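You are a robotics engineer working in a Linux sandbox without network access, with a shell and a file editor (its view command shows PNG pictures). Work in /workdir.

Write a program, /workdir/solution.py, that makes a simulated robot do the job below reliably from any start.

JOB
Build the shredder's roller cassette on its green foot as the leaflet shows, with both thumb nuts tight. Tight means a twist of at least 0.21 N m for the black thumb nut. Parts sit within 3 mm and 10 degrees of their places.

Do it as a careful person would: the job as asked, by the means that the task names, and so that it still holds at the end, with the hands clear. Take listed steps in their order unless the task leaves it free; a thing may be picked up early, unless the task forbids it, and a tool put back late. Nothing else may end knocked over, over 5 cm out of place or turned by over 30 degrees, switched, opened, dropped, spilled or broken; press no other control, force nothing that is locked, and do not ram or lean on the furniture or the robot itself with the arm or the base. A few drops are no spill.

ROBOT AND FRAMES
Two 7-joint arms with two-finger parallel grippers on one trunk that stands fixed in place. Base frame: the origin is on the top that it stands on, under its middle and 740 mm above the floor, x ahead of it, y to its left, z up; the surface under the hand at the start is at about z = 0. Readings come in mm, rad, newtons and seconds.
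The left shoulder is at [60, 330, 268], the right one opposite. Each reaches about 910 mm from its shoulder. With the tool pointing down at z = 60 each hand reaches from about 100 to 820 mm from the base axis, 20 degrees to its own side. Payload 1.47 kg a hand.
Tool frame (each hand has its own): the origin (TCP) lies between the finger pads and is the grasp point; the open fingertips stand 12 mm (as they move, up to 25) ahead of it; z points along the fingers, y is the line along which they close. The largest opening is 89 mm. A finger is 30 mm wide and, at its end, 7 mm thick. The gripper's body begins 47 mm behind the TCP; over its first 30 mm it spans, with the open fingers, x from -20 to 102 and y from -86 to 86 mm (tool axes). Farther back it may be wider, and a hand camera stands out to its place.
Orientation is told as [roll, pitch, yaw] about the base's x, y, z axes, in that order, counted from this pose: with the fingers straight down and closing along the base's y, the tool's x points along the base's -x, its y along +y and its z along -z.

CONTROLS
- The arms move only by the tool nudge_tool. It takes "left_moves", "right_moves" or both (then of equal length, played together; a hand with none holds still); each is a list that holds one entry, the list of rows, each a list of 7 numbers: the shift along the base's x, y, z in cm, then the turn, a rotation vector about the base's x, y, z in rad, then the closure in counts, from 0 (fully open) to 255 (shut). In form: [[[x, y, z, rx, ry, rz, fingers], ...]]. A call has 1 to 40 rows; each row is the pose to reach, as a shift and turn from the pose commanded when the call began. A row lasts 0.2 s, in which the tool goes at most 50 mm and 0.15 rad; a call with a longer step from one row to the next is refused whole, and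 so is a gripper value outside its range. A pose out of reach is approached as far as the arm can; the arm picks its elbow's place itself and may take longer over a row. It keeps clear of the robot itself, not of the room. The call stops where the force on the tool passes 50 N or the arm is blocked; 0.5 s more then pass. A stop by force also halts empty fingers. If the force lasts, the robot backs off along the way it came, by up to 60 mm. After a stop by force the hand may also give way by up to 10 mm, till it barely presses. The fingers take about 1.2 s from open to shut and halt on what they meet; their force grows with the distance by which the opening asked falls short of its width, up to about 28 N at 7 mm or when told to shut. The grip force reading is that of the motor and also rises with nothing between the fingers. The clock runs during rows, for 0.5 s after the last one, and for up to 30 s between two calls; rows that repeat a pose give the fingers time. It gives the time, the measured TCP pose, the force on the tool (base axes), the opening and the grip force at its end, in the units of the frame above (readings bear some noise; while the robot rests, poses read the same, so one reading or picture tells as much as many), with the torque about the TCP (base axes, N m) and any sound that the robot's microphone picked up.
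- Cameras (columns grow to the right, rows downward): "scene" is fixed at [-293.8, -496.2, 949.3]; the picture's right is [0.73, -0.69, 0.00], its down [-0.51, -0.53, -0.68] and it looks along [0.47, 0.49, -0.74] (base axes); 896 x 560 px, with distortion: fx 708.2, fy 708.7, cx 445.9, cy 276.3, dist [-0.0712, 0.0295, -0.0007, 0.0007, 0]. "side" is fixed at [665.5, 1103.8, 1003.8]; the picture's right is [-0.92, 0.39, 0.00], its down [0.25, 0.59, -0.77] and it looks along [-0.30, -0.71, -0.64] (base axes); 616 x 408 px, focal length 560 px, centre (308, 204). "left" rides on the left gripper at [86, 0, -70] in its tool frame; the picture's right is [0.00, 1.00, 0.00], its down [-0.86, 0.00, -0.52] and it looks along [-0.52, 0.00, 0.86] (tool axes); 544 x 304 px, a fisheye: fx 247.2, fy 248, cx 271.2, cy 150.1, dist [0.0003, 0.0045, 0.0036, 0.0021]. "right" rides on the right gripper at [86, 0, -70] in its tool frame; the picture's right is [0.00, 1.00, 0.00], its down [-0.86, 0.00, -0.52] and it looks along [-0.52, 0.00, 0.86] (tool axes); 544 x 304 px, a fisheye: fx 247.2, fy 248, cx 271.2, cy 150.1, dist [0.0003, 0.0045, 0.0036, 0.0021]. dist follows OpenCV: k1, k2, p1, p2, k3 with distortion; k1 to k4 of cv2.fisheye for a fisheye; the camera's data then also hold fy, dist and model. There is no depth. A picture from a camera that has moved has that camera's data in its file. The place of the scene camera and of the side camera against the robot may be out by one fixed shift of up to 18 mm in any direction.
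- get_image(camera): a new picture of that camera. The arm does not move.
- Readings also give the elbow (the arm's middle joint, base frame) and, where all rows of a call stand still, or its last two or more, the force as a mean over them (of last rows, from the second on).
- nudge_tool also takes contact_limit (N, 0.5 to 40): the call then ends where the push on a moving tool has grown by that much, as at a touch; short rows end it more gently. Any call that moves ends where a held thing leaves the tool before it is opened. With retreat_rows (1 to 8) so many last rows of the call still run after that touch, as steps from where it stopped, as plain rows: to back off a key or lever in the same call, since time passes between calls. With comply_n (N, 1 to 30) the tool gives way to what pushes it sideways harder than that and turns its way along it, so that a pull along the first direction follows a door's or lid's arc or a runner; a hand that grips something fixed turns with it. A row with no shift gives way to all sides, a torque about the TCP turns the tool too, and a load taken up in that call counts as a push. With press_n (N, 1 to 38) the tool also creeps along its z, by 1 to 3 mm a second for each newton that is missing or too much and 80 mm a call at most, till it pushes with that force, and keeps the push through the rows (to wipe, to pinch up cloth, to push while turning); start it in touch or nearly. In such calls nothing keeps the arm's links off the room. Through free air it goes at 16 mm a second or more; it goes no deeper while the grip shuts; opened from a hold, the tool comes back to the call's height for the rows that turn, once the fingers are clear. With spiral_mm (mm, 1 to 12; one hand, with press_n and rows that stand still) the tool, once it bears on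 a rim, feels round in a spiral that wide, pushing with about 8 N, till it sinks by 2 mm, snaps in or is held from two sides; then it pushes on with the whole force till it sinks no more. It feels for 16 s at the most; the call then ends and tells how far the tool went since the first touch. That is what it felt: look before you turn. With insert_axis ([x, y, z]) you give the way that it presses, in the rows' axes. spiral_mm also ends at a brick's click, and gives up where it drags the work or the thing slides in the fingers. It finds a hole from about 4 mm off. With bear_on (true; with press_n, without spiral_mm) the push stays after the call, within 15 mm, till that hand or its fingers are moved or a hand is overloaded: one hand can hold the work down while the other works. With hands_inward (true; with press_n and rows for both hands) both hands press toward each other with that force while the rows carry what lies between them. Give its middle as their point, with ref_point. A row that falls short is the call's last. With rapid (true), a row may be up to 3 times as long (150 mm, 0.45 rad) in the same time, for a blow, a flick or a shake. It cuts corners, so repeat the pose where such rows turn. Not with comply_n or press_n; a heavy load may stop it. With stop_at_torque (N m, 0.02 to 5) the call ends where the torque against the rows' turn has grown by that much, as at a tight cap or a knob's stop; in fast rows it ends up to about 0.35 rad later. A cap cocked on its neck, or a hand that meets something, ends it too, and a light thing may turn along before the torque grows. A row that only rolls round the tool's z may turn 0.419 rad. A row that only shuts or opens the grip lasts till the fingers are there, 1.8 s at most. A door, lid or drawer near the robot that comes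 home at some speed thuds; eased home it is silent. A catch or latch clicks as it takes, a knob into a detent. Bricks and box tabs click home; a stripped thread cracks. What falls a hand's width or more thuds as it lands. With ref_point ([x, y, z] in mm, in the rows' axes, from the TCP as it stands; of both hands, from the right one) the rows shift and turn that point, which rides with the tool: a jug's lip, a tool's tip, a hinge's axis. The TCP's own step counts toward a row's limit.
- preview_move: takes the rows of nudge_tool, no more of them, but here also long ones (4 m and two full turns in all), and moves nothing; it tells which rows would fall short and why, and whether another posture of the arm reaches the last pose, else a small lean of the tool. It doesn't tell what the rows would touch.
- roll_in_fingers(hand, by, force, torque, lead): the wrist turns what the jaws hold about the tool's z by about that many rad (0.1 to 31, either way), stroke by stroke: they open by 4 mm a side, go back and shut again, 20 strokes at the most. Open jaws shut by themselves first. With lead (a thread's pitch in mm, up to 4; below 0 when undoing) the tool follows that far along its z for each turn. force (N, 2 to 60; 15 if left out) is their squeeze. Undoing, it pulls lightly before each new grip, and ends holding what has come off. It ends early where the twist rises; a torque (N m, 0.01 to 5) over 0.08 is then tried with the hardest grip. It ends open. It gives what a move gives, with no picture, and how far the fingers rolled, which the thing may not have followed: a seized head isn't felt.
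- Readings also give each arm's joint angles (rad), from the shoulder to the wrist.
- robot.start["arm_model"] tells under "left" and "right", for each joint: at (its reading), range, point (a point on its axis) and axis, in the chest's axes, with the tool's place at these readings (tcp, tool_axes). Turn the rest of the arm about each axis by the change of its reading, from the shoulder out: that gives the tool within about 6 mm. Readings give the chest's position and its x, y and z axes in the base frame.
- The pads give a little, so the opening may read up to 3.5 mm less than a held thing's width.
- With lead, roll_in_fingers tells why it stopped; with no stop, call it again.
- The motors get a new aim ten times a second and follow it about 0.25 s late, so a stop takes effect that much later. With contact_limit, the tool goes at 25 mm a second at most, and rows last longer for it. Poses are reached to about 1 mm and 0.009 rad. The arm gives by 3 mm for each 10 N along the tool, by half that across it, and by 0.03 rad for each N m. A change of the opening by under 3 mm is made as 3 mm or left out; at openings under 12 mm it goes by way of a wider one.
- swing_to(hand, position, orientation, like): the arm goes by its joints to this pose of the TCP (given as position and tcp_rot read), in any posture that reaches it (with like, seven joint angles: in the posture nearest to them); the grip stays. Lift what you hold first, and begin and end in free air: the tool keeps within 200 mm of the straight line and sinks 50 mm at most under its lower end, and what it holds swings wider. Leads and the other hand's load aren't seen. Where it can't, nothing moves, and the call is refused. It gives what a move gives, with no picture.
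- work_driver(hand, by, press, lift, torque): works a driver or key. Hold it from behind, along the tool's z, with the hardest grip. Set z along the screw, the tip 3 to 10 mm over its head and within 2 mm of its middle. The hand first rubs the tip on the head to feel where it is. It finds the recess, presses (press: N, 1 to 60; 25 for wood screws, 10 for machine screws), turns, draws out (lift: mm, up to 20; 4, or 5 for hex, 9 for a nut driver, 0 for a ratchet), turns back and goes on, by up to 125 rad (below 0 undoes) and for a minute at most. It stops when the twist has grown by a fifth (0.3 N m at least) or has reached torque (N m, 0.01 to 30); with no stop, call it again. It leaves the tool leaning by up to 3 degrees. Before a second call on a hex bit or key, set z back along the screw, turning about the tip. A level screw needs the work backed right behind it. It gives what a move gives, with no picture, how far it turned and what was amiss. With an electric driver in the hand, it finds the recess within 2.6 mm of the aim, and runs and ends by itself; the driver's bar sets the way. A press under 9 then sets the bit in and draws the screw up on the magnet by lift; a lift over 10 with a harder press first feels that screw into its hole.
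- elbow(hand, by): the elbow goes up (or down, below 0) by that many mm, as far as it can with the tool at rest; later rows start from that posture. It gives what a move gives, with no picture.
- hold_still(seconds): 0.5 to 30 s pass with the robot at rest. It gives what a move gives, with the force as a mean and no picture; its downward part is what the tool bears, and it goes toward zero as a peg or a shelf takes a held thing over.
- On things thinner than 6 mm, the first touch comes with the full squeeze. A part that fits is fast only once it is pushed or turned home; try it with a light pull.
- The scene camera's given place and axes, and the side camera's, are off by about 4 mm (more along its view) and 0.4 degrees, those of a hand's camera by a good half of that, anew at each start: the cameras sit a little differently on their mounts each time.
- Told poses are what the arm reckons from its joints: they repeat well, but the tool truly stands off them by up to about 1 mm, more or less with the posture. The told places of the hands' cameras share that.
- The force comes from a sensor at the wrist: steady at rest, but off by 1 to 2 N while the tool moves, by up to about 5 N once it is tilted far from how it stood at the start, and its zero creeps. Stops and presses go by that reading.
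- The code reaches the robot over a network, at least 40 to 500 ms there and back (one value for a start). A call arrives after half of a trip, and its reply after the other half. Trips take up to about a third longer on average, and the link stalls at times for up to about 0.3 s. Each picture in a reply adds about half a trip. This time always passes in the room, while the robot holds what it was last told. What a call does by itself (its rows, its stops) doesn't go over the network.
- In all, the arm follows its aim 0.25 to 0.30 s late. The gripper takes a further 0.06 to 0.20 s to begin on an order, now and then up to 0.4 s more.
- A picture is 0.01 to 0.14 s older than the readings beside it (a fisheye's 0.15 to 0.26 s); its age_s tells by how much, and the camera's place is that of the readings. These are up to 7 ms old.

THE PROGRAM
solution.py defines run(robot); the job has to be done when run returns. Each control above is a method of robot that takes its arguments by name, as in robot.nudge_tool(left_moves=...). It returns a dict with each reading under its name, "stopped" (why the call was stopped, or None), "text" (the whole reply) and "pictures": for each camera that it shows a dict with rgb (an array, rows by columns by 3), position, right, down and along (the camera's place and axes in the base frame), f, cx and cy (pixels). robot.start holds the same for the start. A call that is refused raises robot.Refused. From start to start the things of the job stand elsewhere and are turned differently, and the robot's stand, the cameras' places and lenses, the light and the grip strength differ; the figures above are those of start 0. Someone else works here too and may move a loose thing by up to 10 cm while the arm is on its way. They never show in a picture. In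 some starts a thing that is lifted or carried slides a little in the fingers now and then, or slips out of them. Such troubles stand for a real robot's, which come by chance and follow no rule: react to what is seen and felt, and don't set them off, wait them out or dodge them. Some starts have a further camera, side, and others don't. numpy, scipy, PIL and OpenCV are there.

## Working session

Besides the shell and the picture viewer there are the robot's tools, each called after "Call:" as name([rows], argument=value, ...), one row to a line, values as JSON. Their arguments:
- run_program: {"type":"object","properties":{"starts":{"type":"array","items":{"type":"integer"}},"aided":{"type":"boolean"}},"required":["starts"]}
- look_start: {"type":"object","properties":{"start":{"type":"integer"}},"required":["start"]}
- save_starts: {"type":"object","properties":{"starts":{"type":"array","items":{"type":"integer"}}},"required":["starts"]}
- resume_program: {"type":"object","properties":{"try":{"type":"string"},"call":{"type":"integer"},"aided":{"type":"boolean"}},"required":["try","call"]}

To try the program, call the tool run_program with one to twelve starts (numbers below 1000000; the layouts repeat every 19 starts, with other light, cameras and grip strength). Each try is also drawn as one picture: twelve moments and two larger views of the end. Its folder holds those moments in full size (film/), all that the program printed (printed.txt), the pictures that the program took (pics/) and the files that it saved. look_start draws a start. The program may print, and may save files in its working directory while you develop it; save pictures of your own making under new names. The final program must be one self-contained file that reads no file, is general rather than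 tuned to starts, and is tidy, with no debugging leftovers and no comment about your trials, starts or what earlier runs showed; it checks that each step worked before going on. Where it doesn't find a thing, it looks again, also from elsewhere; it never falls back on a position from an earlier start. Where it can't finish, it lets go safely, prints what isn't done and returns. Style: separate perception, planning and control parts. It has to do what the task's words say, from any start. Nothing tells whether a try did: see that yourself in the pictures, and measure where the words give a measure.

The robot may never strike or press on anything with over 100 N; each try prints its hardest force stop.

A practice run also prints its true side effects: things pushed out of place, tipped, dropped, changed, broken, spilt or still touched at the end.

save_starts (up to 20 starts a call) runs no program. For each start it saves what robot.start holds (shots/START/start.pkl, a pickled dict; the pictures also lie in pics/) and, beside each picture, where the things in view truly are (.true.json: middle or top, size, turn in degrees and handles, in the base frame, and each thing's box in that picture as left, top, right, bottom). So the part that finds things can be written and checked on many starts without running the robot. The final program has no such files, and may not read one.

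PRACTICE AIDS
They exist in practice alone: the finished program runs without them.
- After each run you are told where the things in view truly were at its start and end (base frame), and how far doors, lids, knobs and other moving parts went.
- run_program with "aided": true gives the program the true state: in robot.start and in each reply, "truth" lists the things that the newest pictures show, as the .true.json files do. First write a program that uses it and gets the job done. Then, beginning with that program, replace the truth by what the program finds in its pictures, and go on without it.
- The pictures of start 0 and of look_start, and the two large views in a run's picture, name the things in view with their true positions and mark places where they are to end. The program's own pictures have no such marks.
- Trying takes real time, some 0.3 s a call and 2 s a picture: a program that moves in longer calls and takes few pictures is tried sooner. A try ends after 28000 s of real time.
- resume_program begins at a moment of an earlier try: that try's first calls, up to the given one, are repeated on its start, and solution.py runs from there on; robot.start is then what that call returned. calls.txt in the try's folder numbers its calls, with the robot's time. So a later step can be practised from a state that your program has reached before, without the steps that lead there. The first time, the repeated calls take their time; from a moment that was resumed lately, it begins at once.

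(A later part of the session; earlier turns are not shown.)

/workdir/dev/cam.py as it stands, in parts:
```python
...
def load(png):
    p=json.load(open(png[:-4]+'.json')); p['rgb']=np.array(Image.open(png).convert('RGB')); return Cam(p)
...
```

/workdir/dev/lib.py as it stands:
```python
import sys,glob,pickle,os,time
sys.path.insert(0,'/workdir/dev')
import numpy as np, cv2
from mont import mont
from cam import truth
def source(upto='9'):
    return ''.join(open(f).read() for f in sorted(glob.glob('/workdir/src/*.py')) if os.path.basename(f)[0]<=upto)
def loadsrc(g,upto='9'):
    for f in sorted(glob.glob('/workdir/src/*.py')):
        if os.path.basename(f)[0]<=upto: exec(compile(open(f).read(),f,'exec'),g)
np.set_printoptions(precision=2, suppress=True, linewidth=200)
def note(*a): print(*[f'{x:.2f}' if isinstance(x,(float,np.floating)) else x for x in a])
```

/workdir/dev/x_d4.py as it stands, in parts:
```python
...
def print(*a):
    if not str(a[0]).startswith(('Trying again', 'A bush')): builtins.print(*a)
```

```bash
cd /workdir && cat src/2_fit.py src/3_find.py
```

```text
# ------------------------------------------------------------------ edge models
# An edge model is an array of rows: a point, then the edge's direction there.

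def rim(radius, z, y=0.0, angles=None):
    angles = np.linspace(0, 2 * np.pi, int(12 + 1.3 * radius), False) if angles is None else angles
    x, across = heading(angles).T
    return np.c_[radius * x, y + radius * across, z + 0 * x, -across, x, 0 * x]


def border(corners, z, shares):
    """Points along the sides of a polygon whose corners run anticlockwise."""
    rows = []
    for first, second in zip(corners, np.roll(corners, -1, 0)):
        side = second - first
        rows += [[*(first + share * side), z, *side / np.linalg.norm(side), 0] for share in shares(side)]
    return np.array(rows)


def rectangle(half, z):
    corners = np.array([(1, -1), (1, 1), (-1, 1), (-1, -1)]) * half
    return border(corners, z, lambda side: np.linspace(0.07, 0.93, int(np.linalg.norm(side) / 8)))


def facing(edges, eye):
    """By how much the eye lies outside the upright face below each edge point, as a slope."""
    sight = eye - edges[:, :3]
    return (sight[:, 0] * edges[:, 4] - sight[:, 1] * edges[:, 3]) / np.linalg.norm(sight, axis=1)


def part_edges(kind, eye):
    """The edges of a part as seen from a point in the part's own frame."""
    top, radius = kind.height, kind.width / 2
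    if eye[2] < 0:
        return np.vstack([rim(radius, kind.waist), rim(kind.neck / 2, 0), rim(kind.bore / 2, 0)])
    if kind.hexagon:
        corners = kind.bore / np.sqrt(3) * heading(deg(np.arange(30, 390, 60)))
        bore = border(corners, top, lambda side: (0.2, 0.35, 0.5, 0.65, 0.8))
    else:
        bore = rim(kind.bore / 2, top)
    if kind is GEAR:
        tooth = [(19.3, -0.14), (24.4, -0.03), (24.4, 0.03), (19.3, 0.14)]
        corners = [r * heading(deg(20) * n + angle) for n in range(18) for r, angle in tooth]
        flanks = border(np.array(corners), top, lambda side: [0.5])
        return np.vstack([flanks, bore])
    if kind is RING:
        outline = rim(radius - 0.85, top - 0.35)
        return np.vstack([outline[facing(outline, eye) < 0.45], bore])
    if kind.length:
        outline = rectangle((radius, kind.length / 2), top)
        bore = np.vstack([rim(size / 2, top, side * y) for size, y in ((kind.bore, SHAFT_Y), (kind.hole, POST_Y))
                          for side in (1, -1)])
    else:
        outline = rim(radius, top)
    near = facing(outline, eye) > 0.15
    lower = outline[near] - (0, 0, top - kind.waist, 0, 0, 0)
    return np.vstack([outline[~near] if kind.colour == BLACK else outline, lower, bore])


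def foot_edges(eye):
    """The edges of the bare foot, its shafts and its posts as seen from a point in its frame."""
    outline = rectangle(FOOT_HALF, FOOT_TOP)
    slope = facing(outline, eye)
    edges = [outline[(slope < -0.03) | (slope > 0.15)]]
    for y, radius, top in [(side * y, *pin) for y, *pin in PINS for side in (1, -1)]:
        away = np.array([0, y]) - eye[:2]
        distance, bearing = np.linalg.norm(away), np.arctan2(away[1], away[0])
        if distance > 35:
            edges.append(rim(radius - 0.8, top - 0.7, y, bearing + np.linspace(-0.9, 0.9, 7)))
            for side in heading(bearing + np.array([1, -1]) * (np.pi / 2 + np.arcsin(radius / distance))):
                edges.append([[*(radius * side + (0, y)), z, 0, 0, 1] for z in np.linspace(102, 114, 6)])
    return np.vstack(edges)


def put(edges, places):
    """The points and directions of an edge model in the base frame, for one place or for many."""
    turn = np.swapaxes(turn_of(places), -1, -2)
    return edges[:, :3] @ turn + places[..., None, :3], edges[:, 3:] @ turn


def visible(model, picture, place):
    """Those edges of a model, put at this place, that the picture can show."""
    edges = model((picture.position - place[:3]) @ turn_of(place))
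    return edges[picture.at(picture.usable, put(edges, place)[0]) > 0]


# ------------------------------------------------------------------ fitting edge models

def fit_edges(views, size, reaches):
    """Finds the numbers, each of about unit size, with which views() lies on the pictures' edges.

    views(numbers) lists (picture, points, directions). Also gives the share of points that agree.
    """
    numbers = np.zeros(size)
    for reach in reaches:
        found = [picture.nearest_edges(points, tangents, reach) for picture, points, tangents in views(numbers)]
        pixels, normals, clear = (np.concatenate(column) for column in zip(*found))

        def misses(trial):
            expected = np.vstack([picture.project(points) for picture, points, _ in views(trial)])
            return ((expected - pixels) * normals).sum(1)

        miss = misses(numbers)
        slopes = np.array([misses(numbers + 0.01 * unit) - miss for unit in np.eye(size)]).T / 0.01
        step = np.zeros(size)
        for _ in range(5):
            weighted = slopes.T * clear / (1 + ((miss + slopes @ step) / max(0.4, reach / 5)) ** 2)
            step = -np.linalg.solve(weighted @ slopes + np.eye(size), weighted @ miss + numbers)
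        numbers = numbers + step
    return numbers, np.mean(clear & (abs(miss + slopes @ step) < 0.8))


def fit_part(pictures, kind, guess, search, freedom):
    """The place of a part near a guess, and the share of its edges that the pictures bear out.

    search lists the changes of the place that are tried first; freedom lists the ways in which
    the best of them is then refined, each as large as the doubt along it.
    """
    def views_at(place):
        views = [(picture, visible(partial(part_edges, kind), picture, place)) for picture in pictures]
        return [view for view in views if len(view[1]) >= 12]

    trials = guess + search
    start = trials[np.argmax(sum(picture.contrast(*put(edges, trials)).mean(1) for picture, edges in views_at(guess)))]
    views = views_at(start)
    if not views:
        return guess, 0.0
    numbers, agreement = fit_edges(lambda trial: [(picture, *put(edges, start + trial @ freedom))
                                                  for picture, edges in views], len(freedom), (2.5, 2, 1.5))
    place = start + numbers @ freedom
    return hexagon_turn(pictures[0], kind, place) if kind is RING else place, agreement


def hexagon_turn(picture, kind, place):
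    """The place with the yaw at which the dark corners of a part's hexagonal bore stand."""
    angles, flats = deg(np.arange(0, 360, 4)), kind.bore / 2
    rims = np.array([put(rim(flats * size, kind.height, angles=angles), place)[0] for size in (1, 1.05, 1.1, 1.15)])
    light = picture.sample(picture.tones[..., 2], picture.project(rims)).mean(0)
    return place + YAW * np.angle(light @ np.exp(6j * angles)) / 6


def lattice(*axes):
    """All sums of steps along several ways; each axis is a way and its list of steps."""
    sums = np.zeros((1, 6))
    for way, steps in axes:
        sums = (sums[:, None] + np.outer(steps, way)).reshape(-1, 6)
    return sums


def fit_foot(pictures, foot):
    """The foot's place, the error of a hand camera's mount and their agreement with views at several yaws."""
    mount, freedom = np.zeros(6), np.array([10 * X, 10 * Y, 0.1 * YAW])
    for reaches in ((8, 6, 5, 4), (3, 2, 2, 1.5)):
        models = [visible(foot_edges, picture.remounted(mount), foot) for picture in pictures]

        def views(trial):
            return [(picture.remounted(mount + trial[3:] * MOUNT_DOUBT), *put(edges, foot + trial[:3] @ freedom))
                    for picture, edges in zip(pictures, models)]

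        numbers, agreement = fit_edges(views, 9, reaches)
        foot, mount = foot + numbers[:3] @ freedom, mount + numbers[3:] * MOUNT_DOUBT
    return foot, mount, agreement


def calibrate(pictures, guess):
    """The best of such fits from all around a rough guess at the foot's place."""
    steps = range(-15, 16, 5)
    starts = guess + lattice((X, steps), (Y, steps), (YAW, deg([-2, 2])))
    return fit_foot(pictures, max((fit_foot(pictures, start) for start in starts), key=lambda fit: fit[2])[0])


# ------------------------------------------------------------------ finding things

@dataclass(eq=False)
class Part:
    """A part that was seen: from how far at the nearest, how often, and whether it is certain how it lies."""
    kind: Kind
    place: np.ndarray
    distance: float = 0.0
    sightings: int = 1
    certain: bool = False

    @property
    def flat(self):
        """Whether it lies on the bench the right way up."""
        return not self.place[[2, 4, 5]].any()


def outline_of(kind, place, margin=0.0, z=0.0):
    """Points around a thing at this place, that far outside it and that high above its underside."""
    radius = kind.width / 2 + margin
    return put(rectangle((radius, kind.length / 2 + margin), z) if kind.length else rim(radius, z), place)[0]


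def face_of(kind, place):
    """Points on the top face of a thing at this place."""
    return outline_of(kind, place, -min(8, (kind.width - kind.bore) / 4), kind.height)


def top_view(picture, height, cell):
    """The picture's colours on a level plane, as far as the camera looks down steeply enough."""
    grid = ground_grid(picture.position[:2] - 480, picture.position[:2] + 480, cell, height)
    steep = np.linalg.norm(grid[..., :2] - picture.position[:2], axis=-1) < 1.45 * picture.position[2]
    return picture.at(picture.colours, grid) * steep, grid[..., :2]


def patches_of(colours, colour, cell):
    """Where a top view has this colour, with bores and other small gaps filled."""
    patches = cv2.morphologyEx(np.minimum(colours & colour, 1), cv2.MORPH_CLOSE, disc(1))
    _, gaps, stats, _ = cv2.connectedComponentsWithStats(1 - patches, connectivity=4)
    return patches | (stats[:, cv2.CC_STAT_AREA] * cell ** 2 < 600)[gaps]


def round_patches(picture, kinds):
    """The kinds and rough places of round patches that have a part's colour and size."""
    colours, grid = top_view(picture, 9, 2)
    for kind in kinds:
        depth = cv2.distanceTransform(patches_of(colours, kind.colour, 2), cv2.DIST_L2, 5) * 4 / kind.width
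        cores = (depth > 0.7) & (depth < 1.45) & (depth > cv2.dilate(depth, disc(kind.width / 4)) - 0.1)
        _, _, stats, middles = cv2.connectedComponentsWithStats(cores.astype(np.uint8))
        for (_, _, *size, _), middle in zip(stats[1:], middles[1:]):
            if max(size) < 0.35 * kind.width:
                yield kind, np.array([*grid[0, 0] + 2 * middle[::-1], 0, 0, 0, 0])


def bar_patches(picture, kinds):
    """The kinds and rough places of bars that fill a patch of their colour and stand out from it."""
    colours, grid = top_view(picture, 9, 4)
    around = ground_grid((-112, -112), (113, 113), 4)[..., :2]
    for kind in kinds:
        patches = patches_of(colours, kind.colour, 4)
        _, _, stats, _ = cv2.connectedComponentsWithStats(patches)
        for left, top, columns, rows, area in stats[1:]:
            if not 0.6 < 16 * area / (kind.width * kind.length) < 4:
                continue
            crop, trials = np.s_[top:top + rows, left:left + columns], []
            for yaw in deg(np.arange(0, 180, 4)):
                beyond = box_distance(around, (0, 0, yaw, kind.width / 2, kind.length / 2))
                inside, band = beyond == 0, (beyond > 2) & (beyond < 14)
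                merit = cv2.filter2D(patches[crop].astype(np.float32), -1, inside / inside.sum() - band / band.sum(),
                                     borderType=cv2.BORDER_CONSTANT)
                trials.append((merit.max(), *grid[crop].reshape(-1, 2)[merit.argmax()], 0, yaw, 0, 0))
            if max(trials)[0] > 0.5:
                yield kind, np.array(max(trials)[1:])


def fit_flat(picture, kind, guess):
    steps = np.arange(-6, 6.1, 1.5)
    turns = deg(np.arange(-30, 30, 4)) if kind.hexagon else deg([-3, 0, 3]) if kind.length else [0]
    return fit_part([picture], kind, guess, lattice((X, steps), (Y, steps), (YAW, turns)),
                    np.array([5 * X, 5 * Y, 0.1 * YAW]))


def fit_on_bench(picture, kind, guess):
    """The place of a part that lies flat near a guess, or None, and how well it shows."""
    place, agreement = fit_flat(picture, kind, guess)
    if (agreement < 0.55 or picture.share(kind.colour, face_of(kind, place)) < 0.6
            or picture.share(WOOD, outline_of(kind, place, 12, kind.height / 2)) < 0.45):
        return None, 0.0
    return place, agreement


def find_parts(picture):
    """The parts that lie flat on the bench in this picture."""
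    parts = []
    for kind, guess in [*round_patches(picture, DISCS), *bar_patches(picture, BARS)]:
        place, agreement = fit_on_bench(picture, kind, guess)
        if place is not None and np.mean(picture.at(picture.usable, outline_of(kind, place, 3))) > 0.88:
            parts.append((agreement, Part(kind, place, np.linalg.norm(place[:3] - picture.position))))
    return [part for agreement, part in parts
            if not any(more > agreement and apart(other.place, part.place) < 15 for more, other in parts)]


def find_foot(picture):
    """The rough place of the bare foot, taken to face the robot, or None."""
    for _, guess in bar_patches(picture, [FOOT]):
        steps = np.arange(-12, 12.1, 2)
        trials = guess + lattice((X, steps), (Y, steps), (YAW, deg(np.arange(-6, 6.1, 2))))
        edges = visible(foot_edges, picture, guess)
        if len(edges) < 50:
            continue
        contrast = picture.contrast(*put(edges, trials)).mean(1)
        place = trials[contrast.argmax()]
        if contrast.max() > 0.4 and picture.share(WOOD, outline_of(FOOT, place, 20, 9)) > 0.5:
            ahead = heading(0) + heading(polar((0, 0), place)[0])
            place[3] = wrap(place[3] + np.pi * (heading(place[3]) @ ahead < 0))
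            return place
    return None


def label_showing(pictures, foot):
    """From 0 to 1: how pale the strip looks where a foot at this place has its label; 0.3 if it isn't seen."""
    strip = np.array([(-FOOT_HALF[0], y, z, 0, -1, 0) for y in range(-45, 46, 3) for z in (3, 5, 7)])
    return max((picture.share(BRIGHT, put(strip, foot)[0]) for picture in pictures
                if facing(strip, (picture.position - foot[:3]) @ turn_of(foot)).min() > 0.12), default=0.3)


def fit_in_hand(picture, kind, guess, yaw):
    """The place of a held part, or None. The part may have slid or tipped between the pads.

    One picture tells little about the distance, so the plainest account of it is preferred.
    """
    forward, sideways = heading(yaw) @ [X, Y], heading(yaw + np.pi / 2) @ [X, Y]
    pitch = heading(yaw + np.pi / 2) @ [LEAN_X, LEAN_Y]
    across, along = (forward + Z) / 2, (forward - Z) / 2
    slack = [(sideways, (-1.2, 0, 1.2)), (YAW, deg([-4, 0, 4]) if kind.hexagon else [0])]
    accounts = [(0, [(across, (-1.2, 0, 1.2))]),
                (0.08, [(Z, np.arange(-11, 9))]),
                (0.08, [(forward, np.arange(-14, 15))]),
                (0.16, [(Z, np.arange(-10, 9)), (forward, np.arange(-10, 11, 2))]),
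                (0.16, [(Z, np.arange(-8, 9)), (pitch, deg(np.arange(-15, 16, 3)))])]
    fits = []
    for doubt, moves in accounts:
        place, agreement = fit_part([picture], kind, guess, lattice(*slack, *moves),
                                    np.array([2 * across, 0.25 * along, sideways, 0.05 * YAW, 0.01 * pitch]))
        fits.append((agreement - doubt, place))
    merit, place = max(fits, key=lambda fit: fit[0])
    note("  in hand", np.array([fit[0] for fit in fits]), (place - guess) @ np.array([forward, sideways, Z, YAW * 57.3, pitch * 57.3]).T)  #D
    return place if merit > 0.35 else None


def pins_of(foot, z):
    """Points around each shaft and each post from this height up."""
    return [put(np.vstack([rim(6.5, z, y), rim(5, POST_TOP, y)]), foot)[0]
            for y in (SHAFT_Y, -SHAFT_Y, POST_Y, -POST_Y)]


def fit_on_pins(pictures, foot, seat):
    """The place of a part that sits in a seat or hangs above it, and how well it shows. A bar may hang askew.

    It takes more than one picture to tell how the part stands in its play.
    """
    kind, home = seat.kind, seat_place(foot, seat)
    pictures = [picture.without(pins_of(foot, seat.z + kind.height)) for picture in pictures]
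    askew, play = heading(foot[3]) @ [LEAN_X, LEAN_Y], 1.2 if len(pictures) > 1 else 0.3
    slack = [(askew, deg(range(-4, 5, 2)))] if kind.length else [(X, (0, -play, play)), (Y, (0, -play, play))]
    slack += [(YAW, deg((0, -4, 4, -8, 8)))] * (kind is GEAR)
    place, agreement = fit_part(pictures, kind, home, lattice((Z, np.arange(-5, POST_TOP + 2 - seat.z, 0.5)), *slack),
                                np.array([play * X, play * Y, 3 * Z, 0.03 * YAW, 0.01 * askew]))
    share = np.mean([picture.share(kind.colour, face_of(kind, place)) for picture in pictures])
    note("  on pins", len(pictures), agreement, share, place[:3] - home[:3], np.degrees(place @ askew))  #D
    return place, agreement * (share > 0.6)


@cache
def stand_points():
    """Points all over the sides of the robot's stand."""
    ground = ground_grid((-240, -410), (140, 411), 4)
    return np.vstack([ground[abs(box_distance(ground[..., :2], body) - body.rounding) < 3] + (0, 0, z)
                      for body in STAND for z in np.arange(0, min(body.top, SHOULDER_Z), 4)])


def stray_spots(views, kind, grid, least):
    """The middles of the lumps, in a grid of points 4 mm apart, that get so many votes as a stray part."""
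    votes = np.array([picture.at(evidence, grid) for picture, evidence in views])
    lumps, count = ndimage.label((votes.sum(0) >= least) & (votes.min(0) > -1))
    spots = []
    for lump in (lumps == index for index in range(1, count + 1)):
        if 16 * len(np.unique(grid[lump][:, :2], axis=0)) > 6 * kind.width:
            weights = 4 ** votes.sum(0)[lump]
            spots.append((weights.sum(), np.average(grid[lump], 0, weights)))
    return [middle for _, middle in sorted(spots, key=lambda spot: -spot[0])]


def likeness(views, kind, place):
    """How well the outline of a part at this place covers the evidence; it should not float or sink."""
    blocks, areas = blocks_of(kind, place), []
    for picture, evidence in views:
        drawn = np.zeros(evidence.shape, np.uint8)
        for corners in picture.project(blocks):
            cv2.fillConvexPoly(drawn, cv2.convexHull((16 * corners).astype(np.int32)), 1, shift=4)
        areas.append(evidence[drawn > 0].sum() * (apart(place, picture.position, 3) / picture.focal[0]) ** 2)
    lowest, full = blocks[..., 2].min(), kind.width * (kind.length or 0.8 * kind.width)
    return np.mean(areas) / full + 0.05 * min(lowest, 0) - 0.004 * min(lowest, 12)


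def fit_stray(views, kind, spot):
    """The place of a part that may lie any way up near a spot, or None."""
    def place_at(numbers):
        place = numbers * (1, 1, 1, 0.04, 0.04, 0.04)
        return place - np.r_[turn_of(place)[:, 2] * (kind.waist + kind.height) / 2, 0, 0, 0]

    def climb(numbers, steps):
        best = likeness(views, kind, place_at(numbers))
        for step, way in product(steps, [X, Y, Z, LEAN_X, LEAN_Y, YAW][:5 + bool(kind.length)]):
            for change in (step * way, -step * way):
                while (merit := likeness(views, kind, place_at(numbers + change))) > best:
                    best, numbers = merit, numbers + change
        return best, numbers

    if kind.length:
        turns = [(yaw, 0, 0) for yaw in deg(np.arange(0, 180, 15))]
    else:
        turns = [(0, 0, 0), (0, np.pi, 0)] + [(0, *lean * heading(bearing))
                                             for lean in (0.5, np.pi / 2) for bearing in deg(np.arange(0, 360, 45))]
    rough = sorted((climb(np.r_[spot, np.divide(turn, 0.04)], (4, 2)) for turn in turns), key=lambda fit: -fit[0])
    fine = sorted((climb(numbers, (4, 2, 2, 1, 1, 0.5)) for _, numbers in rough[:5]), key=lambda fit: -fit[0])
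    note("  stray", kind.name, spot, " ".join(f"{m:.2f}/{place_at(n)[2]:.0f}/{np.degrees(np.arccos(turn_of(place_at(n))[2, 2].clip(-1, 1))):.0f}" for m, n in fine))  #D
    return place_at(fine[0][1]) if fine[0][0] > 0.35 else None


def level_if_seen_so(pictures, kind, place):
    """The place level on the bench near this one, either way up, if the edges in all views agree; else this one."""
    upright = np.r_[blocks_of(kind, place)[0].mean(0)[:2], 0, place[3], 0, 0]
    accounts = [(0.7, place)]
    for guess in [upright, upright + kind.height * Z + np.pi * LEAN_X][:1 + bool(kind.waist)]:
        places, agreements = zip(*(fit_flat(picture, kind, guess) for picture in pictures))
        spread = np.mean([apart(seen, np.median(places, axis=0)) for seen in places])
        accounts.append((np.mean(agreements) - 0.08 * spread, places[np.argmax(agreements)]))
    note("  level?", np.array([account[0] for account in accounts]))  #D
    return max(accounts, key=lambda account: account[0])[1]


class Bench:
    """What the pictures have told of the bench: its bare stretches, the foot and the parts."""

    CELL = 4
    LEVELS = (0, 50, 90, 140)

    def __init__(self):
        self.grid = ground_grid((-300, -1100), (1100, 1100), self.CELL)
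        self.clear = np.zeros((len(self.LEVELS), *self.grid.shape[:2]), np.uint8)
        self.foot = None
        self.loose = []
        self.built = {}

    def note_wood(self, picture, doubt=0):
        """Marks the cells, at each level, through which the picture sees the bench top."""
        wood = cv2.morphologyEx((picture.colours == WOOD).astype(np.uint8), cv2.MORPH_OPEN, disc(3))
        for index, level in enumerate(self.LEVELS):
            if level < picture.position[2] - 60:
                self.clear[index:] |= cv2.erode(picture.at(wood, self.grid + (0, 0, level)), disc(doubt / self.CELL))

    def note_parts(self, picture):
        """Forgets the parts in whose place the picture shows wood, and enters those that it shows."""
        self.loose = [part for part in self.loose if apart(part.place, picture.position) > 1.2 * picture.position[2]
                      or picture.share(WOOD, face_of(part.kind, part.place) - (0, 0, 4)) < 0.8]
        for part in find_parts(picture):
            if self.is_taken(part.place):
                continue
            twins = [old for old in self.loose if apart(old.place, part.place) < 0.7 * part.kind.width
                     or old.kind is part.kind and not old.sightings and apart(old.place, part.place) < old.kind.length]
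            if any(old.certain and not old.flat for old in twins):
                continue
            same = [old for old in twins if old.kind is part.kind and apart(old.place, part.place) < 14]
            nearest = min([part] + same, key=lambda seen: seen.distance - 30 * (seen is part))
            nearest.sightings = 1 + sum(old.sightings for old in same)
            nearest.certain = any(old.certain for old in same)
            if same or not any(old.distance < part.distance - 100 for old in twins):
                self.loose = [old for old in self.loose if old not in twins] + [nearest]
                if nearest.sightings > 1:
                    self.note_low(nearest.kind, nearest.place, 14)

    def note_low(self, kind, place, margin):
        """What hides the wood here is a known thing and not a tall one."""
        body = body_of(kind, place)
        self.clear |= box_distance(self.grid[..., :2], body) < body.rounding + margin

    def note_foot(self, place):
        self.foot = place
        self.loose = [part for part in self.loose if not self.is_taken(part.place)]
        self.note_low(FOOT, place, 36)

    def is_taken(self, places):
        """Whether the robot or the foot stands there, so that no loose part can lie flat."""
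        return np.any([box_distance(places[..., :2], body) < body.rounding + 8
                       for body in STAND + self.foot_bodies()[:2]], axis=0)

    def foot_bodies(self):
        if self.foot is None:
            return []
        x, y, _, yaw = self.foot[:4]
        return [body_of(FOOT, self.foot), Body(x, y, yaw, 15, 122, 0, 8)] + [
            Body(*self.foot[:2] + side * along * heading(yaw + np.pi / 2), 0, 0, 0, 8, top)
            for along, _, top in PINS for side in (1, -1)]

    def evidence(self, picture, kind):
        """The picture, and per pixel: 1 for a part of this kind that isn't known yet, down to -1 for bare wood.

        Only the open bench counts: the leaflet and the robot's stand have the parts' colours too.
        """
        known = [part for part in self.loose if part.certain or part.kind is not kind and part.sightings > 1]
        alike = [block for part in [*known, *self.built.values(), Part(FOOT, self.foot)]
                 if part.kind.colour | kind.colour in (kind.colour, BLACK | BRIGHT)
                 for block in blocks_of(part.kind, part.place)]
        alike += pins_of(self.foot, max([FOOT_TOP] + [seat.z for seat in self.built]))
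        open_bench = picture.covered_by(self.grid[self.clear[0] > 0]) > picture.covered_by(stand_points())
        colours = picture.colours * picture.without(alike).usable * open_bench
        rules = [colours & kind.colour > 0, colours == WOOD, np.isin(colours, (BRIGHT, BLUE, GREEN, BRONZE))]
        return picture, np.select(rules, [1, -1, -0.4]).astype(np.float32)

    def suspects(self, pictures, kind):
        """Spots where these pictures show a kind's colour on what was bare bench."""
        grid = self.grid + (0, 0, 10)
        too_far = np.all([np.linalg.norm(grid[..., :2] - base, axis=-1) > REACH for base in BASES.values()], axis=0)
        grid[(self.clear[0] == 0) | self.is_taken(grid) | too_far, 2] = 2000
        return stray_spots([self.evidence(picture, kind) for picture in pictures], kind, grid, 0.5) if pictures else []

    def note_stray(self, pictures, kind, spot):
        """Enters the part that close views of a spot show there, however it lies; tells whether they do."""
        views = [self.evidence(picture, kind) for picture in pictures]
        grid = np.stack([ground_grid(spot[:2] - 110, spot[:2] + 110, 4, z) for z in range(2, 135, 4)])
        for middle in stray_spots(views, kind, grid, 1.5)[:2]:
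            place = fit_stray(views, kind, middle)
            if place is not None and (blocks_of(kind, place)[..., 2].min() < 25 or apart(place, self.foot) < 150):
                part = Part(kind, level_if_seen_so(pictures, kind, place), 250, 2, certain=True)
                self.loose = [old for old in self.loose if old.certain or apart(old.place, middle) > 25] + [part]
                self.note_low(kind, part.place, 14)
                return True
        return False

    def doubt(self, kind, spot):
        """It is no longer certain how a part at this spot lies, or that it is there: any new sighting counts more."""
        for part in self.parts(kind):
            if apart(part.place, spot) < 20:
                part.certain, part.sightings, part.distance = False, 0, np.inf

    def parts(self, kind, certain=True):
        return [part for part in self.loose if part.kind is kind and part.certain == certain]
```

```bash
cd /workdir && cat dev/v14.py | head -40; cat dev/x_drop.py dev/x_d4.py; cat dev/v43.py | head -40
```

```text
# show case pictures with evidence and outlines: v14.py RUN:case ...
from lib import *
loadsrc(globals(),'3')
def loadcase(spec):
    run,n=spec.split(':'); c=pickle.load(open(f'/workdir/runs/{run}/case{int(n):02d}.pkl','rb'))
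    K={k.name:k for k in DISCS+BARS}; b=Bench(); b.foot=c['foot']
    b.loose=[Part(K[k],p,250,2) for k,p in c['loose']]; b.built=[Part(K[k],p) for k,p in c['built']]
    ps=[]
    for q in c['pictures']:
        p=Picture.__new__(Picture); p.__dict__.update(q); p.smooth=q['rgb'].astype(np.float32); ps.append(p)
    kind=K[c['kind']]; ref=c['found'] if c['found'] is not None else c['spot']
    ts=sorted((t for t in c['truth'] or [] if c['kind'].split()[-1] in t['name']),key=lambda t:np.hypot(*(np.array(t['centre'][:2])-ref[:2])))[:1]
    return c,b,ps,kind,ts[0] if ts else None
if __name__=='__main__':
    ims=[]
    for spec in sys.argv[1:]:
        c,b,ps,kind,t=loadcase(spec); place=c['found'] if c['found'] is not None else np.r_[c['spot'][:3],0,0,0]
        for p in (ps+ps[:1]*4)[:4]:
            ctr=p.project(place[:3]+(0,0,9)); half=int(os.environ.get('H',28)); z=224//(2*half)
            cc=np.clip(np.round(ctr).astype(int),half,[544-half,304-half]); sl=np.s_[cc[1]-half:cc[1]+half,cc[0]-half:cc[0]+half]
            im=cv2.resize(p.smooth[sl].astype(np.uint8),None,fx=z,fy=z,interpolation=cv2.INTER_CUBIC)
            ev=cv2.resize(((b.evidence(p,kind)[1][sl]+1)*120).astype(np.uint8),None,fx=z,fy=z,interpolation=cv2.INTER_NEAREST); ev=np.dstack([ev]*3)
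            for blk in p.project(blocks_of(kind,place)):
                h=cv2.convexHull((((blk-cc+half+.5)*z-.5)*16).astype(np.int32)); cv2.polylines(ev,[h],True,(255,0,0),1,cv2.LINE_AA,4)
            ims+= [im,ev]
    mont(ims,'/workdir/tmp/a.png',8,0.8)
# practice only: lets each part go once, somewhere on its way, to see how the recovery copes
_thread_on = Job.thread_on; _dropped = {}; _rng = None
def _thread(self, arm, seat):
    global _rng
    if _rng is None: _rng = np.random.default_rng(int(abs(self.link.reading['time'] * 10)))
    if _dropped.get(seat, 0) >= DROPS.get(seat.kind.name, 1): return _thread_on(self, arm, seat)
    _dropped[seat] = _dropped.get(seat, 0) + 1
    way = next(w for w in ways_to_pins(Room(self.bench), arm, pose_over(arm, seat, POST_TOP + 12)) if self.can_go(arm, w))[:40]
    k = int(_rng.integers(3, max(4, int(len(way) * UPTO) - 1)))
    rows = arm.rows(way[:k + 3]); key = next(iter(rows))
    for row in rows[key][0][k:]: row[6] = float(max(0, (FULL_OPENING - seat.kind.width - 5) / 0.349))
    self.link.call('nudge_tool', **rows); arm.parked = False
    arm.load = None; arm.opening = seat.kind.width + 5
    note('DROP', seat.kind.name, k, len(way), np.round(way[k][:3] - np.r_[arm.foot[:2], 0]))
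    raise Mishap('(practice drop)')
Job.thread_on = _thread
_note_stray = Bench.note_stray; _cases = []
def _ns(self, pictures, kind, spot):
    b = copy.copy(self); b.loose = copy.deepcopy(self.loose); b.built = list(self.built.values()); b.clear = None; b.grid = None
    ok = _note_stray(self, pictures, kind, spot)
    note('  CASE', len(_cases), ok)
    ps = []
    for p in pictures:
        ps.append(dict(rgb=p.smooth.clip(0, 255).astype(np.uint8), **{k: getattr(p, k) for k in ('position', 'axes', 'focal', 'centre', 'fisheye', 'dist', 'usable', 'colours')}))
    _cases.append(1)
    pickle.dump(dict(pictures=ps, kind=kind.name, spot=np.array(spot), foot=self.foot, found=self.loose[-1].place if ok else None, truth=_TRUTH[0],
        loose=[(p.kind.name, p.place) for p in b.loose], built=[(p.kind.name, p.place) for p in b.built]), open(f'case{len(_cases) - 1:02d}.pkl', 'wb'))
    return ok
Bench.note_stray = _ns
_TRUTH = [None]; _look = Arm.look
def _lk(self):
    p = _look(self); _TRUTH[0] = self.link.robot.shots[-1]['truth']; return p
Arm.look = _lk
Job.screw_down = lambda self, arm, seat: None
Job.tighten = lambda self, arm, seat: (arm.let_go(10), arm.travel(line(arm.pose, raised(arm.pose, CARRY_Z))))
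DROPS, UPTO = {}, 1.0
DROPS = {'gear': 0, 'gear cover': 0, 'ring': 0, 'spacer': 0, 'end plate': 0, 'bush': 3, 'thumb nut': 2}
UPTO = 0.9
import builtins
def print(*a):
    if not str(a[0]).startswith(('Trying again', 'A bush')): builtins.print(*a)
from dbg import *
import time,sys
cases={'1021':(558,294),'1024':(513,304),'1033':(524,172),'1029':(382,-19)}
for n,spot in cases.items():
    r,b=replay('068_start'+n,24)
    N=208 if n=='1029' else len(r.d['shots'])
    for i in range(24,N): b.note_wood(r.pic(i)[1])
    for s in leaflet()[:14]: b.built[s]=Part(s.kind,seat_place(b.foot,s))
    b.loose=[]
    for a in r.arms.values(): a.link.reading=r.d['start']; a.foot=b.foot; a.opening=FULL_OPENING
    place=np.array([*spot,18,0,np.pi,0]) if n!='1029' else np.array([371.87,-25.44,10.05,0,-0.71,1.11])
    pickle.dump((b,place),open(f'/workdir/tmp/bench{n}.pkl','wb')) if 0 else None
    j=int((spot[1]+1100)/4); print(n,'edge',[int(-300+4*(np.argmin(l[160:,j])+160)) for l in b.clear])
    for margin in (14,25,40,55,70):
        b.note_low(BUSH,place,margin); room=Room(b); t=time.time()
        gs=[best_grasp(room,a,Part(BUSH,place)) for a in r.arms.values()]
        print(n,margin,[None if g is None else (np.round(g.pose[3:],1).tolist(),g.opening,round(float(g.down_at),1),round(g.cost)) for g in gs],round(time.time()-t,1))
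        if any(gs): break
```

```bash
cd /workdir && sed -n 1,257p src/4_plan.py
```

```text
# ================================================================== PLANNING

@cache
def hand_points(opening):
    """Points on those faces of the gripper that can meet something below or beside it."""
    points = []
    for corners, half in finger_outline(opening):
        for y, z, _ in border(np.array(corners), 0, lambda side: np.arange(0, 1, 9 / np.linalg.norm(side)))[:, :3]:
            points += [(x, side * y, z) for x in (-half, 0, half) for side in (1, -1)]
    for back, front, half, behind in HAND_BLOCKS:
        face = ground_grid((0, -1), (1.01, 1.01), 0.25)[:, ::2].reshape(-1, 3)
        points += [(back + x * (front - back), y * half, -z) for x, y, _ in face for z in (behind, behind + 50)]
    return np.array(points)


class Load:
    """A part in a hand, and where it sits against that hand."""

    def __init__(self, kind, pose, place):
        self.kind, self.width, self.tilt = kind, kind.width, pose.tilt
        self.ahead, self.aside = heading(pose.yaw + np.array([0, np.pi / 2])) @ (place[:2] - pose[:2])
        self.rise, self.turn = place[2] - pose.z, place[3] - pose.yaw
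        self.shape = to_tool(np.vstack(blocks_of(kind, place)), pose)

    def carry_at(self, tilt):
        """From now on the part is to be carried with the hand at another tilt."""
        points = from_tool(self.shape, Pose(0, 0, 0, 0, tilt))
        self.tilt, self.ahead, self.rise = tilt, points[:, 0].mean(), points[:, 2].min()

    def place(self, poses):
        """The part's place with the hand at one pose, or at many."""
        x, y, z, yaw, _ = np.transpose(poses)
        shift = self.ahead * heading(yaw) + self.aside * heading(yaw + np.pi / 2)
        return np.transpose([x + shift[..., 0], y + shift[..., 1], z + self.rise, yaw + self.turn, 0 * z, 0 * z])


class Room:
    """The free space as it is known now. Whatever has not been seen through counts as solid."""

    AHEAD = heading(deg(np.arange(-60, 61, 4)))
    AMPLE = 60

    def __init__(self, bench, without=None):
        self.origin = bench.grid[0, 0, :2]
        free = [cv2.morphologyEx(level, cv2.MORPH_CLOSE, disc(3)) for level in bench.clear]
        self.free = (np.dstack([cv2.distanceTransform(level, cv2.DIST_L2, 5) for level in free]) - 2) * bench.CELL
        self.tops = np.array([*bench.LEVELS[1:], TALL])
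        _, labels, stats, _ = cv2.connectedComponentsWithStats(bench.clear[0])
        top = bench.grid[labels == 1 + stats[1:, cv2.CC_STAT_AREA].argmax()][::5, :2]
        self.walls = (top @ self.AHEAD.T).max(0)
        self.bodies = STAND + bench.foot_bodies() + [
            body_of(part.kind, part.place) for part in [*bench.loose, *bench.built.values()] if part is not without]

    def gaps(self, points):
        """How far each point is from anything that stands on or behind the bench."""
        ground, z = points[..., :2], points[..., 2]
        cells = np.clip(np.rint((ground - self.origin) / Bench.CELL), 0, np.subtract(self.free.shape[:2], 1))
        unknown = np.maximum(self.free[cells[..., 0].astype(int), cells[..., 1].astype(int)], z[..., None] - self.tops)
        gaps = np.minimum(unknown.min(-1), (self.walls - ground @ self.AHEAD.T).min(-1)).clip(max=self.AMPLE)
        low, high = ground.reshape(-1, 2).min(0), ground.reshape(-1, 2).max(0)
        for body in self.bodies:
            if apart(body, np.clip(body[:2], low, high)) < sum(body[3:6]) + self.AMPLE:
                gaps = np.minimum(gaps, np.maximum(box_distance(ground, body) - body.rounding, z - body.top))
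        return gaps

    def clearance(self, poses, shape):
        """The least gap that a shape in the tool frame leaves at these poses."""
        return self.gaps(np.array([from_tool(shape, pose) for pose in poses])).min()

    def elbow_gap(self, spot):
        """The gap that an elbow over this spot leaves to a wall that faces the robot."""
        return (self.walls - self.AHEAD @ spot)[self.AHEAD[:, 0] > 0.65].min() - ELBOW_SIZE

    def bareness(self, kind, places):
        """How wide the bare bench is around what lies under a part at each of these places."""
        flat = places * (1, 1, 0, 1, 0, 0)
        return self.gaps(np.concatenate([outline_of(kind, flat)[:, ::3], flat[:, None, :3]], 1)).min(1)

    def fall_risk(self, load, way):
        """How badly it could end if the load slipped out: worse over other things, and from high up."""
        places = load.place(way)
        height = places[:, 2]
        return np.sum(np.exp(-self.bareness(load.kind, places).clip(0) / (6 + height / 8)) + height / 1000 + 0.03)


def keeps_apart(way, other):
    """Whether a hand on this way stays well away from the other arm; one that starts near it may get away."""
    gaps = [np.linalg.norm(from_tool(HAND_BALLS, pose)[:, None] - other.balls, axis=2).min() for pose in way]
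    return min(gaps) > min(ARMS_APART, gaps[0] - 20) and gaps[-1] > min(ARMS_APART, gaps[0] - 3)


# ------------------------------------------------------------------ ways

def eased(length):
    """Shares of a way of this many full steps, with a soft start and a soft end."""
    count = int(np.ceil(length)) + 2
    speeds = np.minimum(np.minimum(np.arange(1, count + 1), np.arange(count, 0, -1)), 3)
    return (np.cumsum(speeds) / speeds.sum())[:, None]


def line(start, goal, turn_step=TURN_STEP):
    change = np.subtract(goal, start)
    length = max(np.linalg.norm(change[:3]) / STEP, np.linalg.norm(change[3:]) / turn_step)
    return start + change * eased(length) if length > 0.02 else np.array([goal])


def arc(base, start, goal, bulge=0):
    """The way from one pose to another around the arm's own base, swinging that far outward."""
    first, last = (np.array([*polar(base, pose), *pose[2:]]) for pose in (start, goal))
    change = last - first
    length = np.linalg.norm([change[0] * (max(first[1], last[1]) + max(bulge, 0)),
                             abs(change[1]) + 3 * abs(bulge), change[2]])
    shares = eased(max(length / STEP, np.linalg.norm(change[3:]) / TURN_STEP))
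    steps = first + change * shares
    return np.c_[base + (steps[:, 1:2] + bulge * np.sin(np.pi * shares)) * heading(steps[:, 0]), steps[:, 2:]]


def backed(pose, distance):
    return Pose(*from_tool(np.array([0, 0, -distance]), pose), *pose[3:])


def raised(pose, z):
    """The pose with the TCP at least that high. Close to the robot, a tilted hand first draws back along itself."""
    rise = max(0, z - pose.z)
    close = min(apart(base, pose) for base in BASES.values()) < 260
    back = min(rise / np.cos(pose.tilt), 65 / max(abs(np.sin(pose.tilt)), 0.01))
    return backed(pose, close * back)._replace(z=pose.z + rise)


def lifted(arm):
    """The pose in which the load is off what it lay on, and above the loose parts."""
    return raised(arm.pose, max(OVER_PARTS - arm.load.rise, arm.pose.z + 15))


def route(room, arm, goal):
    """The way to a pose: back along the fingers, across as low as is free, and down again."""
    start = arm.pose
    ends = [raised(pose, CARRY_Z) for pose in (start, goal)]
    for height in (CARRY_Z, 240, TALL + 45):
        first, last = (pose._replace(z=max(pose.z, height)) for pose in ends)
        across = arc(arm.base, first, last)
        if room.clearance(across, arm.shape) > 12:
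            break
    legs = [(start, ends[0]), (ends[0], first), None, (last, ends[1]), (ends[1], goal)]
    return np.vstack([line(*leg) if leg else across for leg in legs if not leg or apart(*leg, 3) > 2])


def ways_up(room, arm):
    """Ways for an empty hand up into free air. Where it is cramped, it straightens or swings aside as it rises."""
    start, top = arm.pose, raised(arm.pose, CARRY_Z)
    shifts = [np.zeros(2), *70 * heading(deg(np.arange(0, 360, 45)))]
    ends = [Pose(*top[:2] + shift, top.z, top.yaw, share * top.tilt) for shift, share in product(shifts, (1, 0.5, 0))]
    margin = min(3, room.clearance([start], arm.shape) - 1)
    for end in sorted(ends, key=lambda end: arm.crowding(end) + 6 * (end != top) + apart(end, top) / 20):
        if end == top or room.clearance(line(start, end), arm.shape) > margin:
            yield line(start, end)


def viewpoint(room, arm, spot, twist):
    """The pose for a close look at a spot with the wrist at this twist: as nearly above it as is free, or None."""
    bearing, radius = polar(arm.base, spot)
    bearing = np.clip(bearing, -1.4, 1.4)
    above, yaw = arm.base + np.clip(radius, 220, 660) * heading(bearing), bearing + arm.sign * twist
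    shifts = sorted(product(range(-90, 61, 30), range(-120, 121, 30)), key=np.linalg.norm)
    poses = (Pose(*above + shift @ heading(yaw + deg([0, 90])), CARRY_Z + 10, yaw, 0) for shift in shifts)
    return next((pose for pose in poses if arm.strain(pose) < np.inf and room.clearance([pose], arm.shape) > 12), None)


def bare_spots(room, arm, yaw_at):
    """Poses with the load just above bare bench, at the yaw given for each bearing; and how bare it is there."""
    spots = [arm.wound(Pose(*arm.base + radius * heading(bearing), OVER_PARTS - arm.load.rise, yaw_at(bearing),
                            arm.load.tilt))
             for bearing, radius in product(deg(np.arange(-100, 101, 5)), range(260, 640, 25))]
    return [(spot, bare) for spot, bare in zip(spots, room.bareness(arm.load.kind, arm.load.place(spots)))
            if bare > 10 and arm.strain(spot) < np.inf]


def hauls(room, arm, endings, down_to=None):
    """Ways for the load through one of the endings; first those that keep it low and over bare bench.

    An ending is a cost, a spot and the way on from that spot. The hand may have to go on down from there.
    """
    start = lifted(arm)
    endings = (ending for ending in sorted(endings, key=lambda ending: ending[0] + apart(ending[1], start) / 150)
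               if down_to is None or room.clearance([ending[1]._replace(z=down_to)], arm.shape) > 8)
    endings = list(islice(endings, 30))
    options = []
    for (cost, spot, onward), bulge in product(endings, (0, -45, 45, -90, 90)):
        across = arc(arm.base, start, spot, bulge)
        if max(arm.strain(Pose(*pose)) for pose in across[::3]) < arm.strain(start) + 3:
            options.append((cost + room.fall_risk(arm.load, across), across, onward))
    margin = min(6, room.clearance([start], arm.shape) - 1)
    low = (np.vstack([line(arm.pose, start), across, onward])
           for _, across, onward in sorted(options, key=lambda option: option[0])[:60]
           if room.clearance([*across, *onward[:-3]], arm.shape) > margin)
    goals = (Pose(*onward[-1]) for _, _, onward in endings)
    high = (route(room, arm, goal) for goal in goals if room.clearance([goal], arm.shape) > 6)
    return chain(islice(low, 8), islice(high, 8))


def ways_to_pins(room, arm, goal):
    """Ways for a load to a pose over the pins: low up to the foot, then up and across."""
    endings = []
    for spot, _ in bare_spots(room, arm, lambda bearing: goal.yaw) + [(lifted(arm), 0)]:
        if apart(spot, goal) < 240:
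            above = spot._replace(z=goal.z)
            onward = np.vstack([line(spot, above), line(above, goal)])
            endings.append((room.fall_risk(arm.load, onward), spot, onward))
    return hauls(room, arm, endings)


def ways_to_bench(room, arm, taker):
    """Ways for a load to a spot in the open, where an upright hand of the taker can get it."""
    endings, start = [], lifted(arm)
    for turn in (0, -1.5, 1.5):
        twist = start.yaw - polar(arm.base, start)[0] + turn
        for spot, bare in bare_spots(room, arm, partial(np.add, twist)):
            above, taking = spot._replace(z=max(spot.z, start.z)), taker.lookout(*polar(taker.base, spot), spot.z, 0)
            cost = (room.AMPLE - bare) / 12 + taker.strain(taking) + arm.strain(spot) + abs(turn)
            endings.append((cost + max(0, 330 - apart(taker.base, spot)) / 40, above, line(above, spot)))
    return hauls(room, arm, endings, -arm.load.rise)


# ------------------------------------------------------------------ grasps and seats

# A grasp: the hand's pose, the opening with which it comes down, and the tilt at which it has to
# put the part on the bench again; None if it holds the part squarely and can seat it.
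Grasp = namedtuple("Grasp", "arm pose opening down_at cost")


def tips_above(tilt):
    """How high the middle of the fingertips stands when their lower corner is just clear."""
    return 1.5 + 15 * abs(np.sin(tilt))


def grasp_pose(kind, place, yaw, tilt=0, offset=0):
    """The pose with the part that far along the tool's x and the fingers' lower corner just clear."""
    tips = Pose(*place[:2] + offset * heading(yaw), place[2] + kind.waist + tips_above(tilt), yaw, tilt)
    return backed(tips, fingertip(kind.width))


def flat_choices(arm, part):
    """Costs, poses and tilts for putting down, for gripping a part that lies flat."""
    kind, tilts = part.kind, (-0.22, 0.22, -0.44, 0.44, -0.58, 0.66)
    if kind.length:
        turns, ways = deg([90, 270]), list(product((0, *tilts), range(-80, 81, 10)))
    else:
        turns = deg(np.arange(0, 360, 20 if kind is GEAR else 15))
        ways = [(0, 0), (0, -8), (0, 8)] + [(tilt, -8 * np.sign(tilt)) for tilt in tilts]
    for turn, (tilt, offset) in product(turns, ways):
        pose = arm.wound(grasp_pose(kind, part.place, part.place[3] + turn, tilt, offset))
        if not tilt and (abs(offset) < 65 if kind.length else not offset):
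            yield abs(offset) / 20 + abs(pose.yaw - arm.seat_yaw) / 3, pose, None
        else:
            yield abs(offset) / 20 + 4 * abs(tilt) + 6, pose, tilt
```

```bash
cd /workdir/dev && cat > v46.py <<'E'
from v14 import *
from collections import Counter
C=Counter()
for f in sorted(glob.glob('/workdir/runs/*/case*.pkl')):
    try: c=pickle.load(open(f,'rb'))
    except Exception as e: continue
    C[(f.split('/')[-2][:3],c['kind'],c['found'] is not None)]+=1
print(sorted(C.items()))
E
python3 v46.py | cut -c1-3000
```

```text
[(('031', 'bush', False), 18), (('031', 'bush', True), 69), (('031', 'end plate', False), 1), (('031', 'end plate', True), 3), (('031', 'gear cover', True), 2), (('031', 'thumb nut', False), 2), (('031', 'thumb nut', True), 4), (('033', 'bush', True), 28), (('033', 'end plate', True), 1), (('033', 'gear', False), 2), (('033', 'gear', True), 29), (('033', 'gear cover', False), 14), (('033', 'gear cover', True), 13), (('033', 'ring', True), 14), (('033', 'spacer', True), 11), (('033', 'thumb nut', False), 24), (('033', 'thumb nut', True), 105), (('065', 'gear', True), 15), (('068', 'bush', False), 78), (('068', 'bush', True), 74), (('068', 'end plate', True), 11), (('068', 'gear', False), 5), (('068', 'gear', True), 22), (('068', 'gear cover', True), 15), (('068', 'ring', True), 1), (('068', 'spacer', True), 1), (('068', 'thumb nut', False), 3), (('068', 'thumb nut', True), 11), (('069', 'bush', False), 21), (('069', 'bush', True), 183), (('069', 'gear', True), 1), (('069', 'gear cover', True), 1), (('069', 'ring', True), 5), (('069', 'spacer', True), 2), (('069', 'thumb nut', True), 73)]
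```

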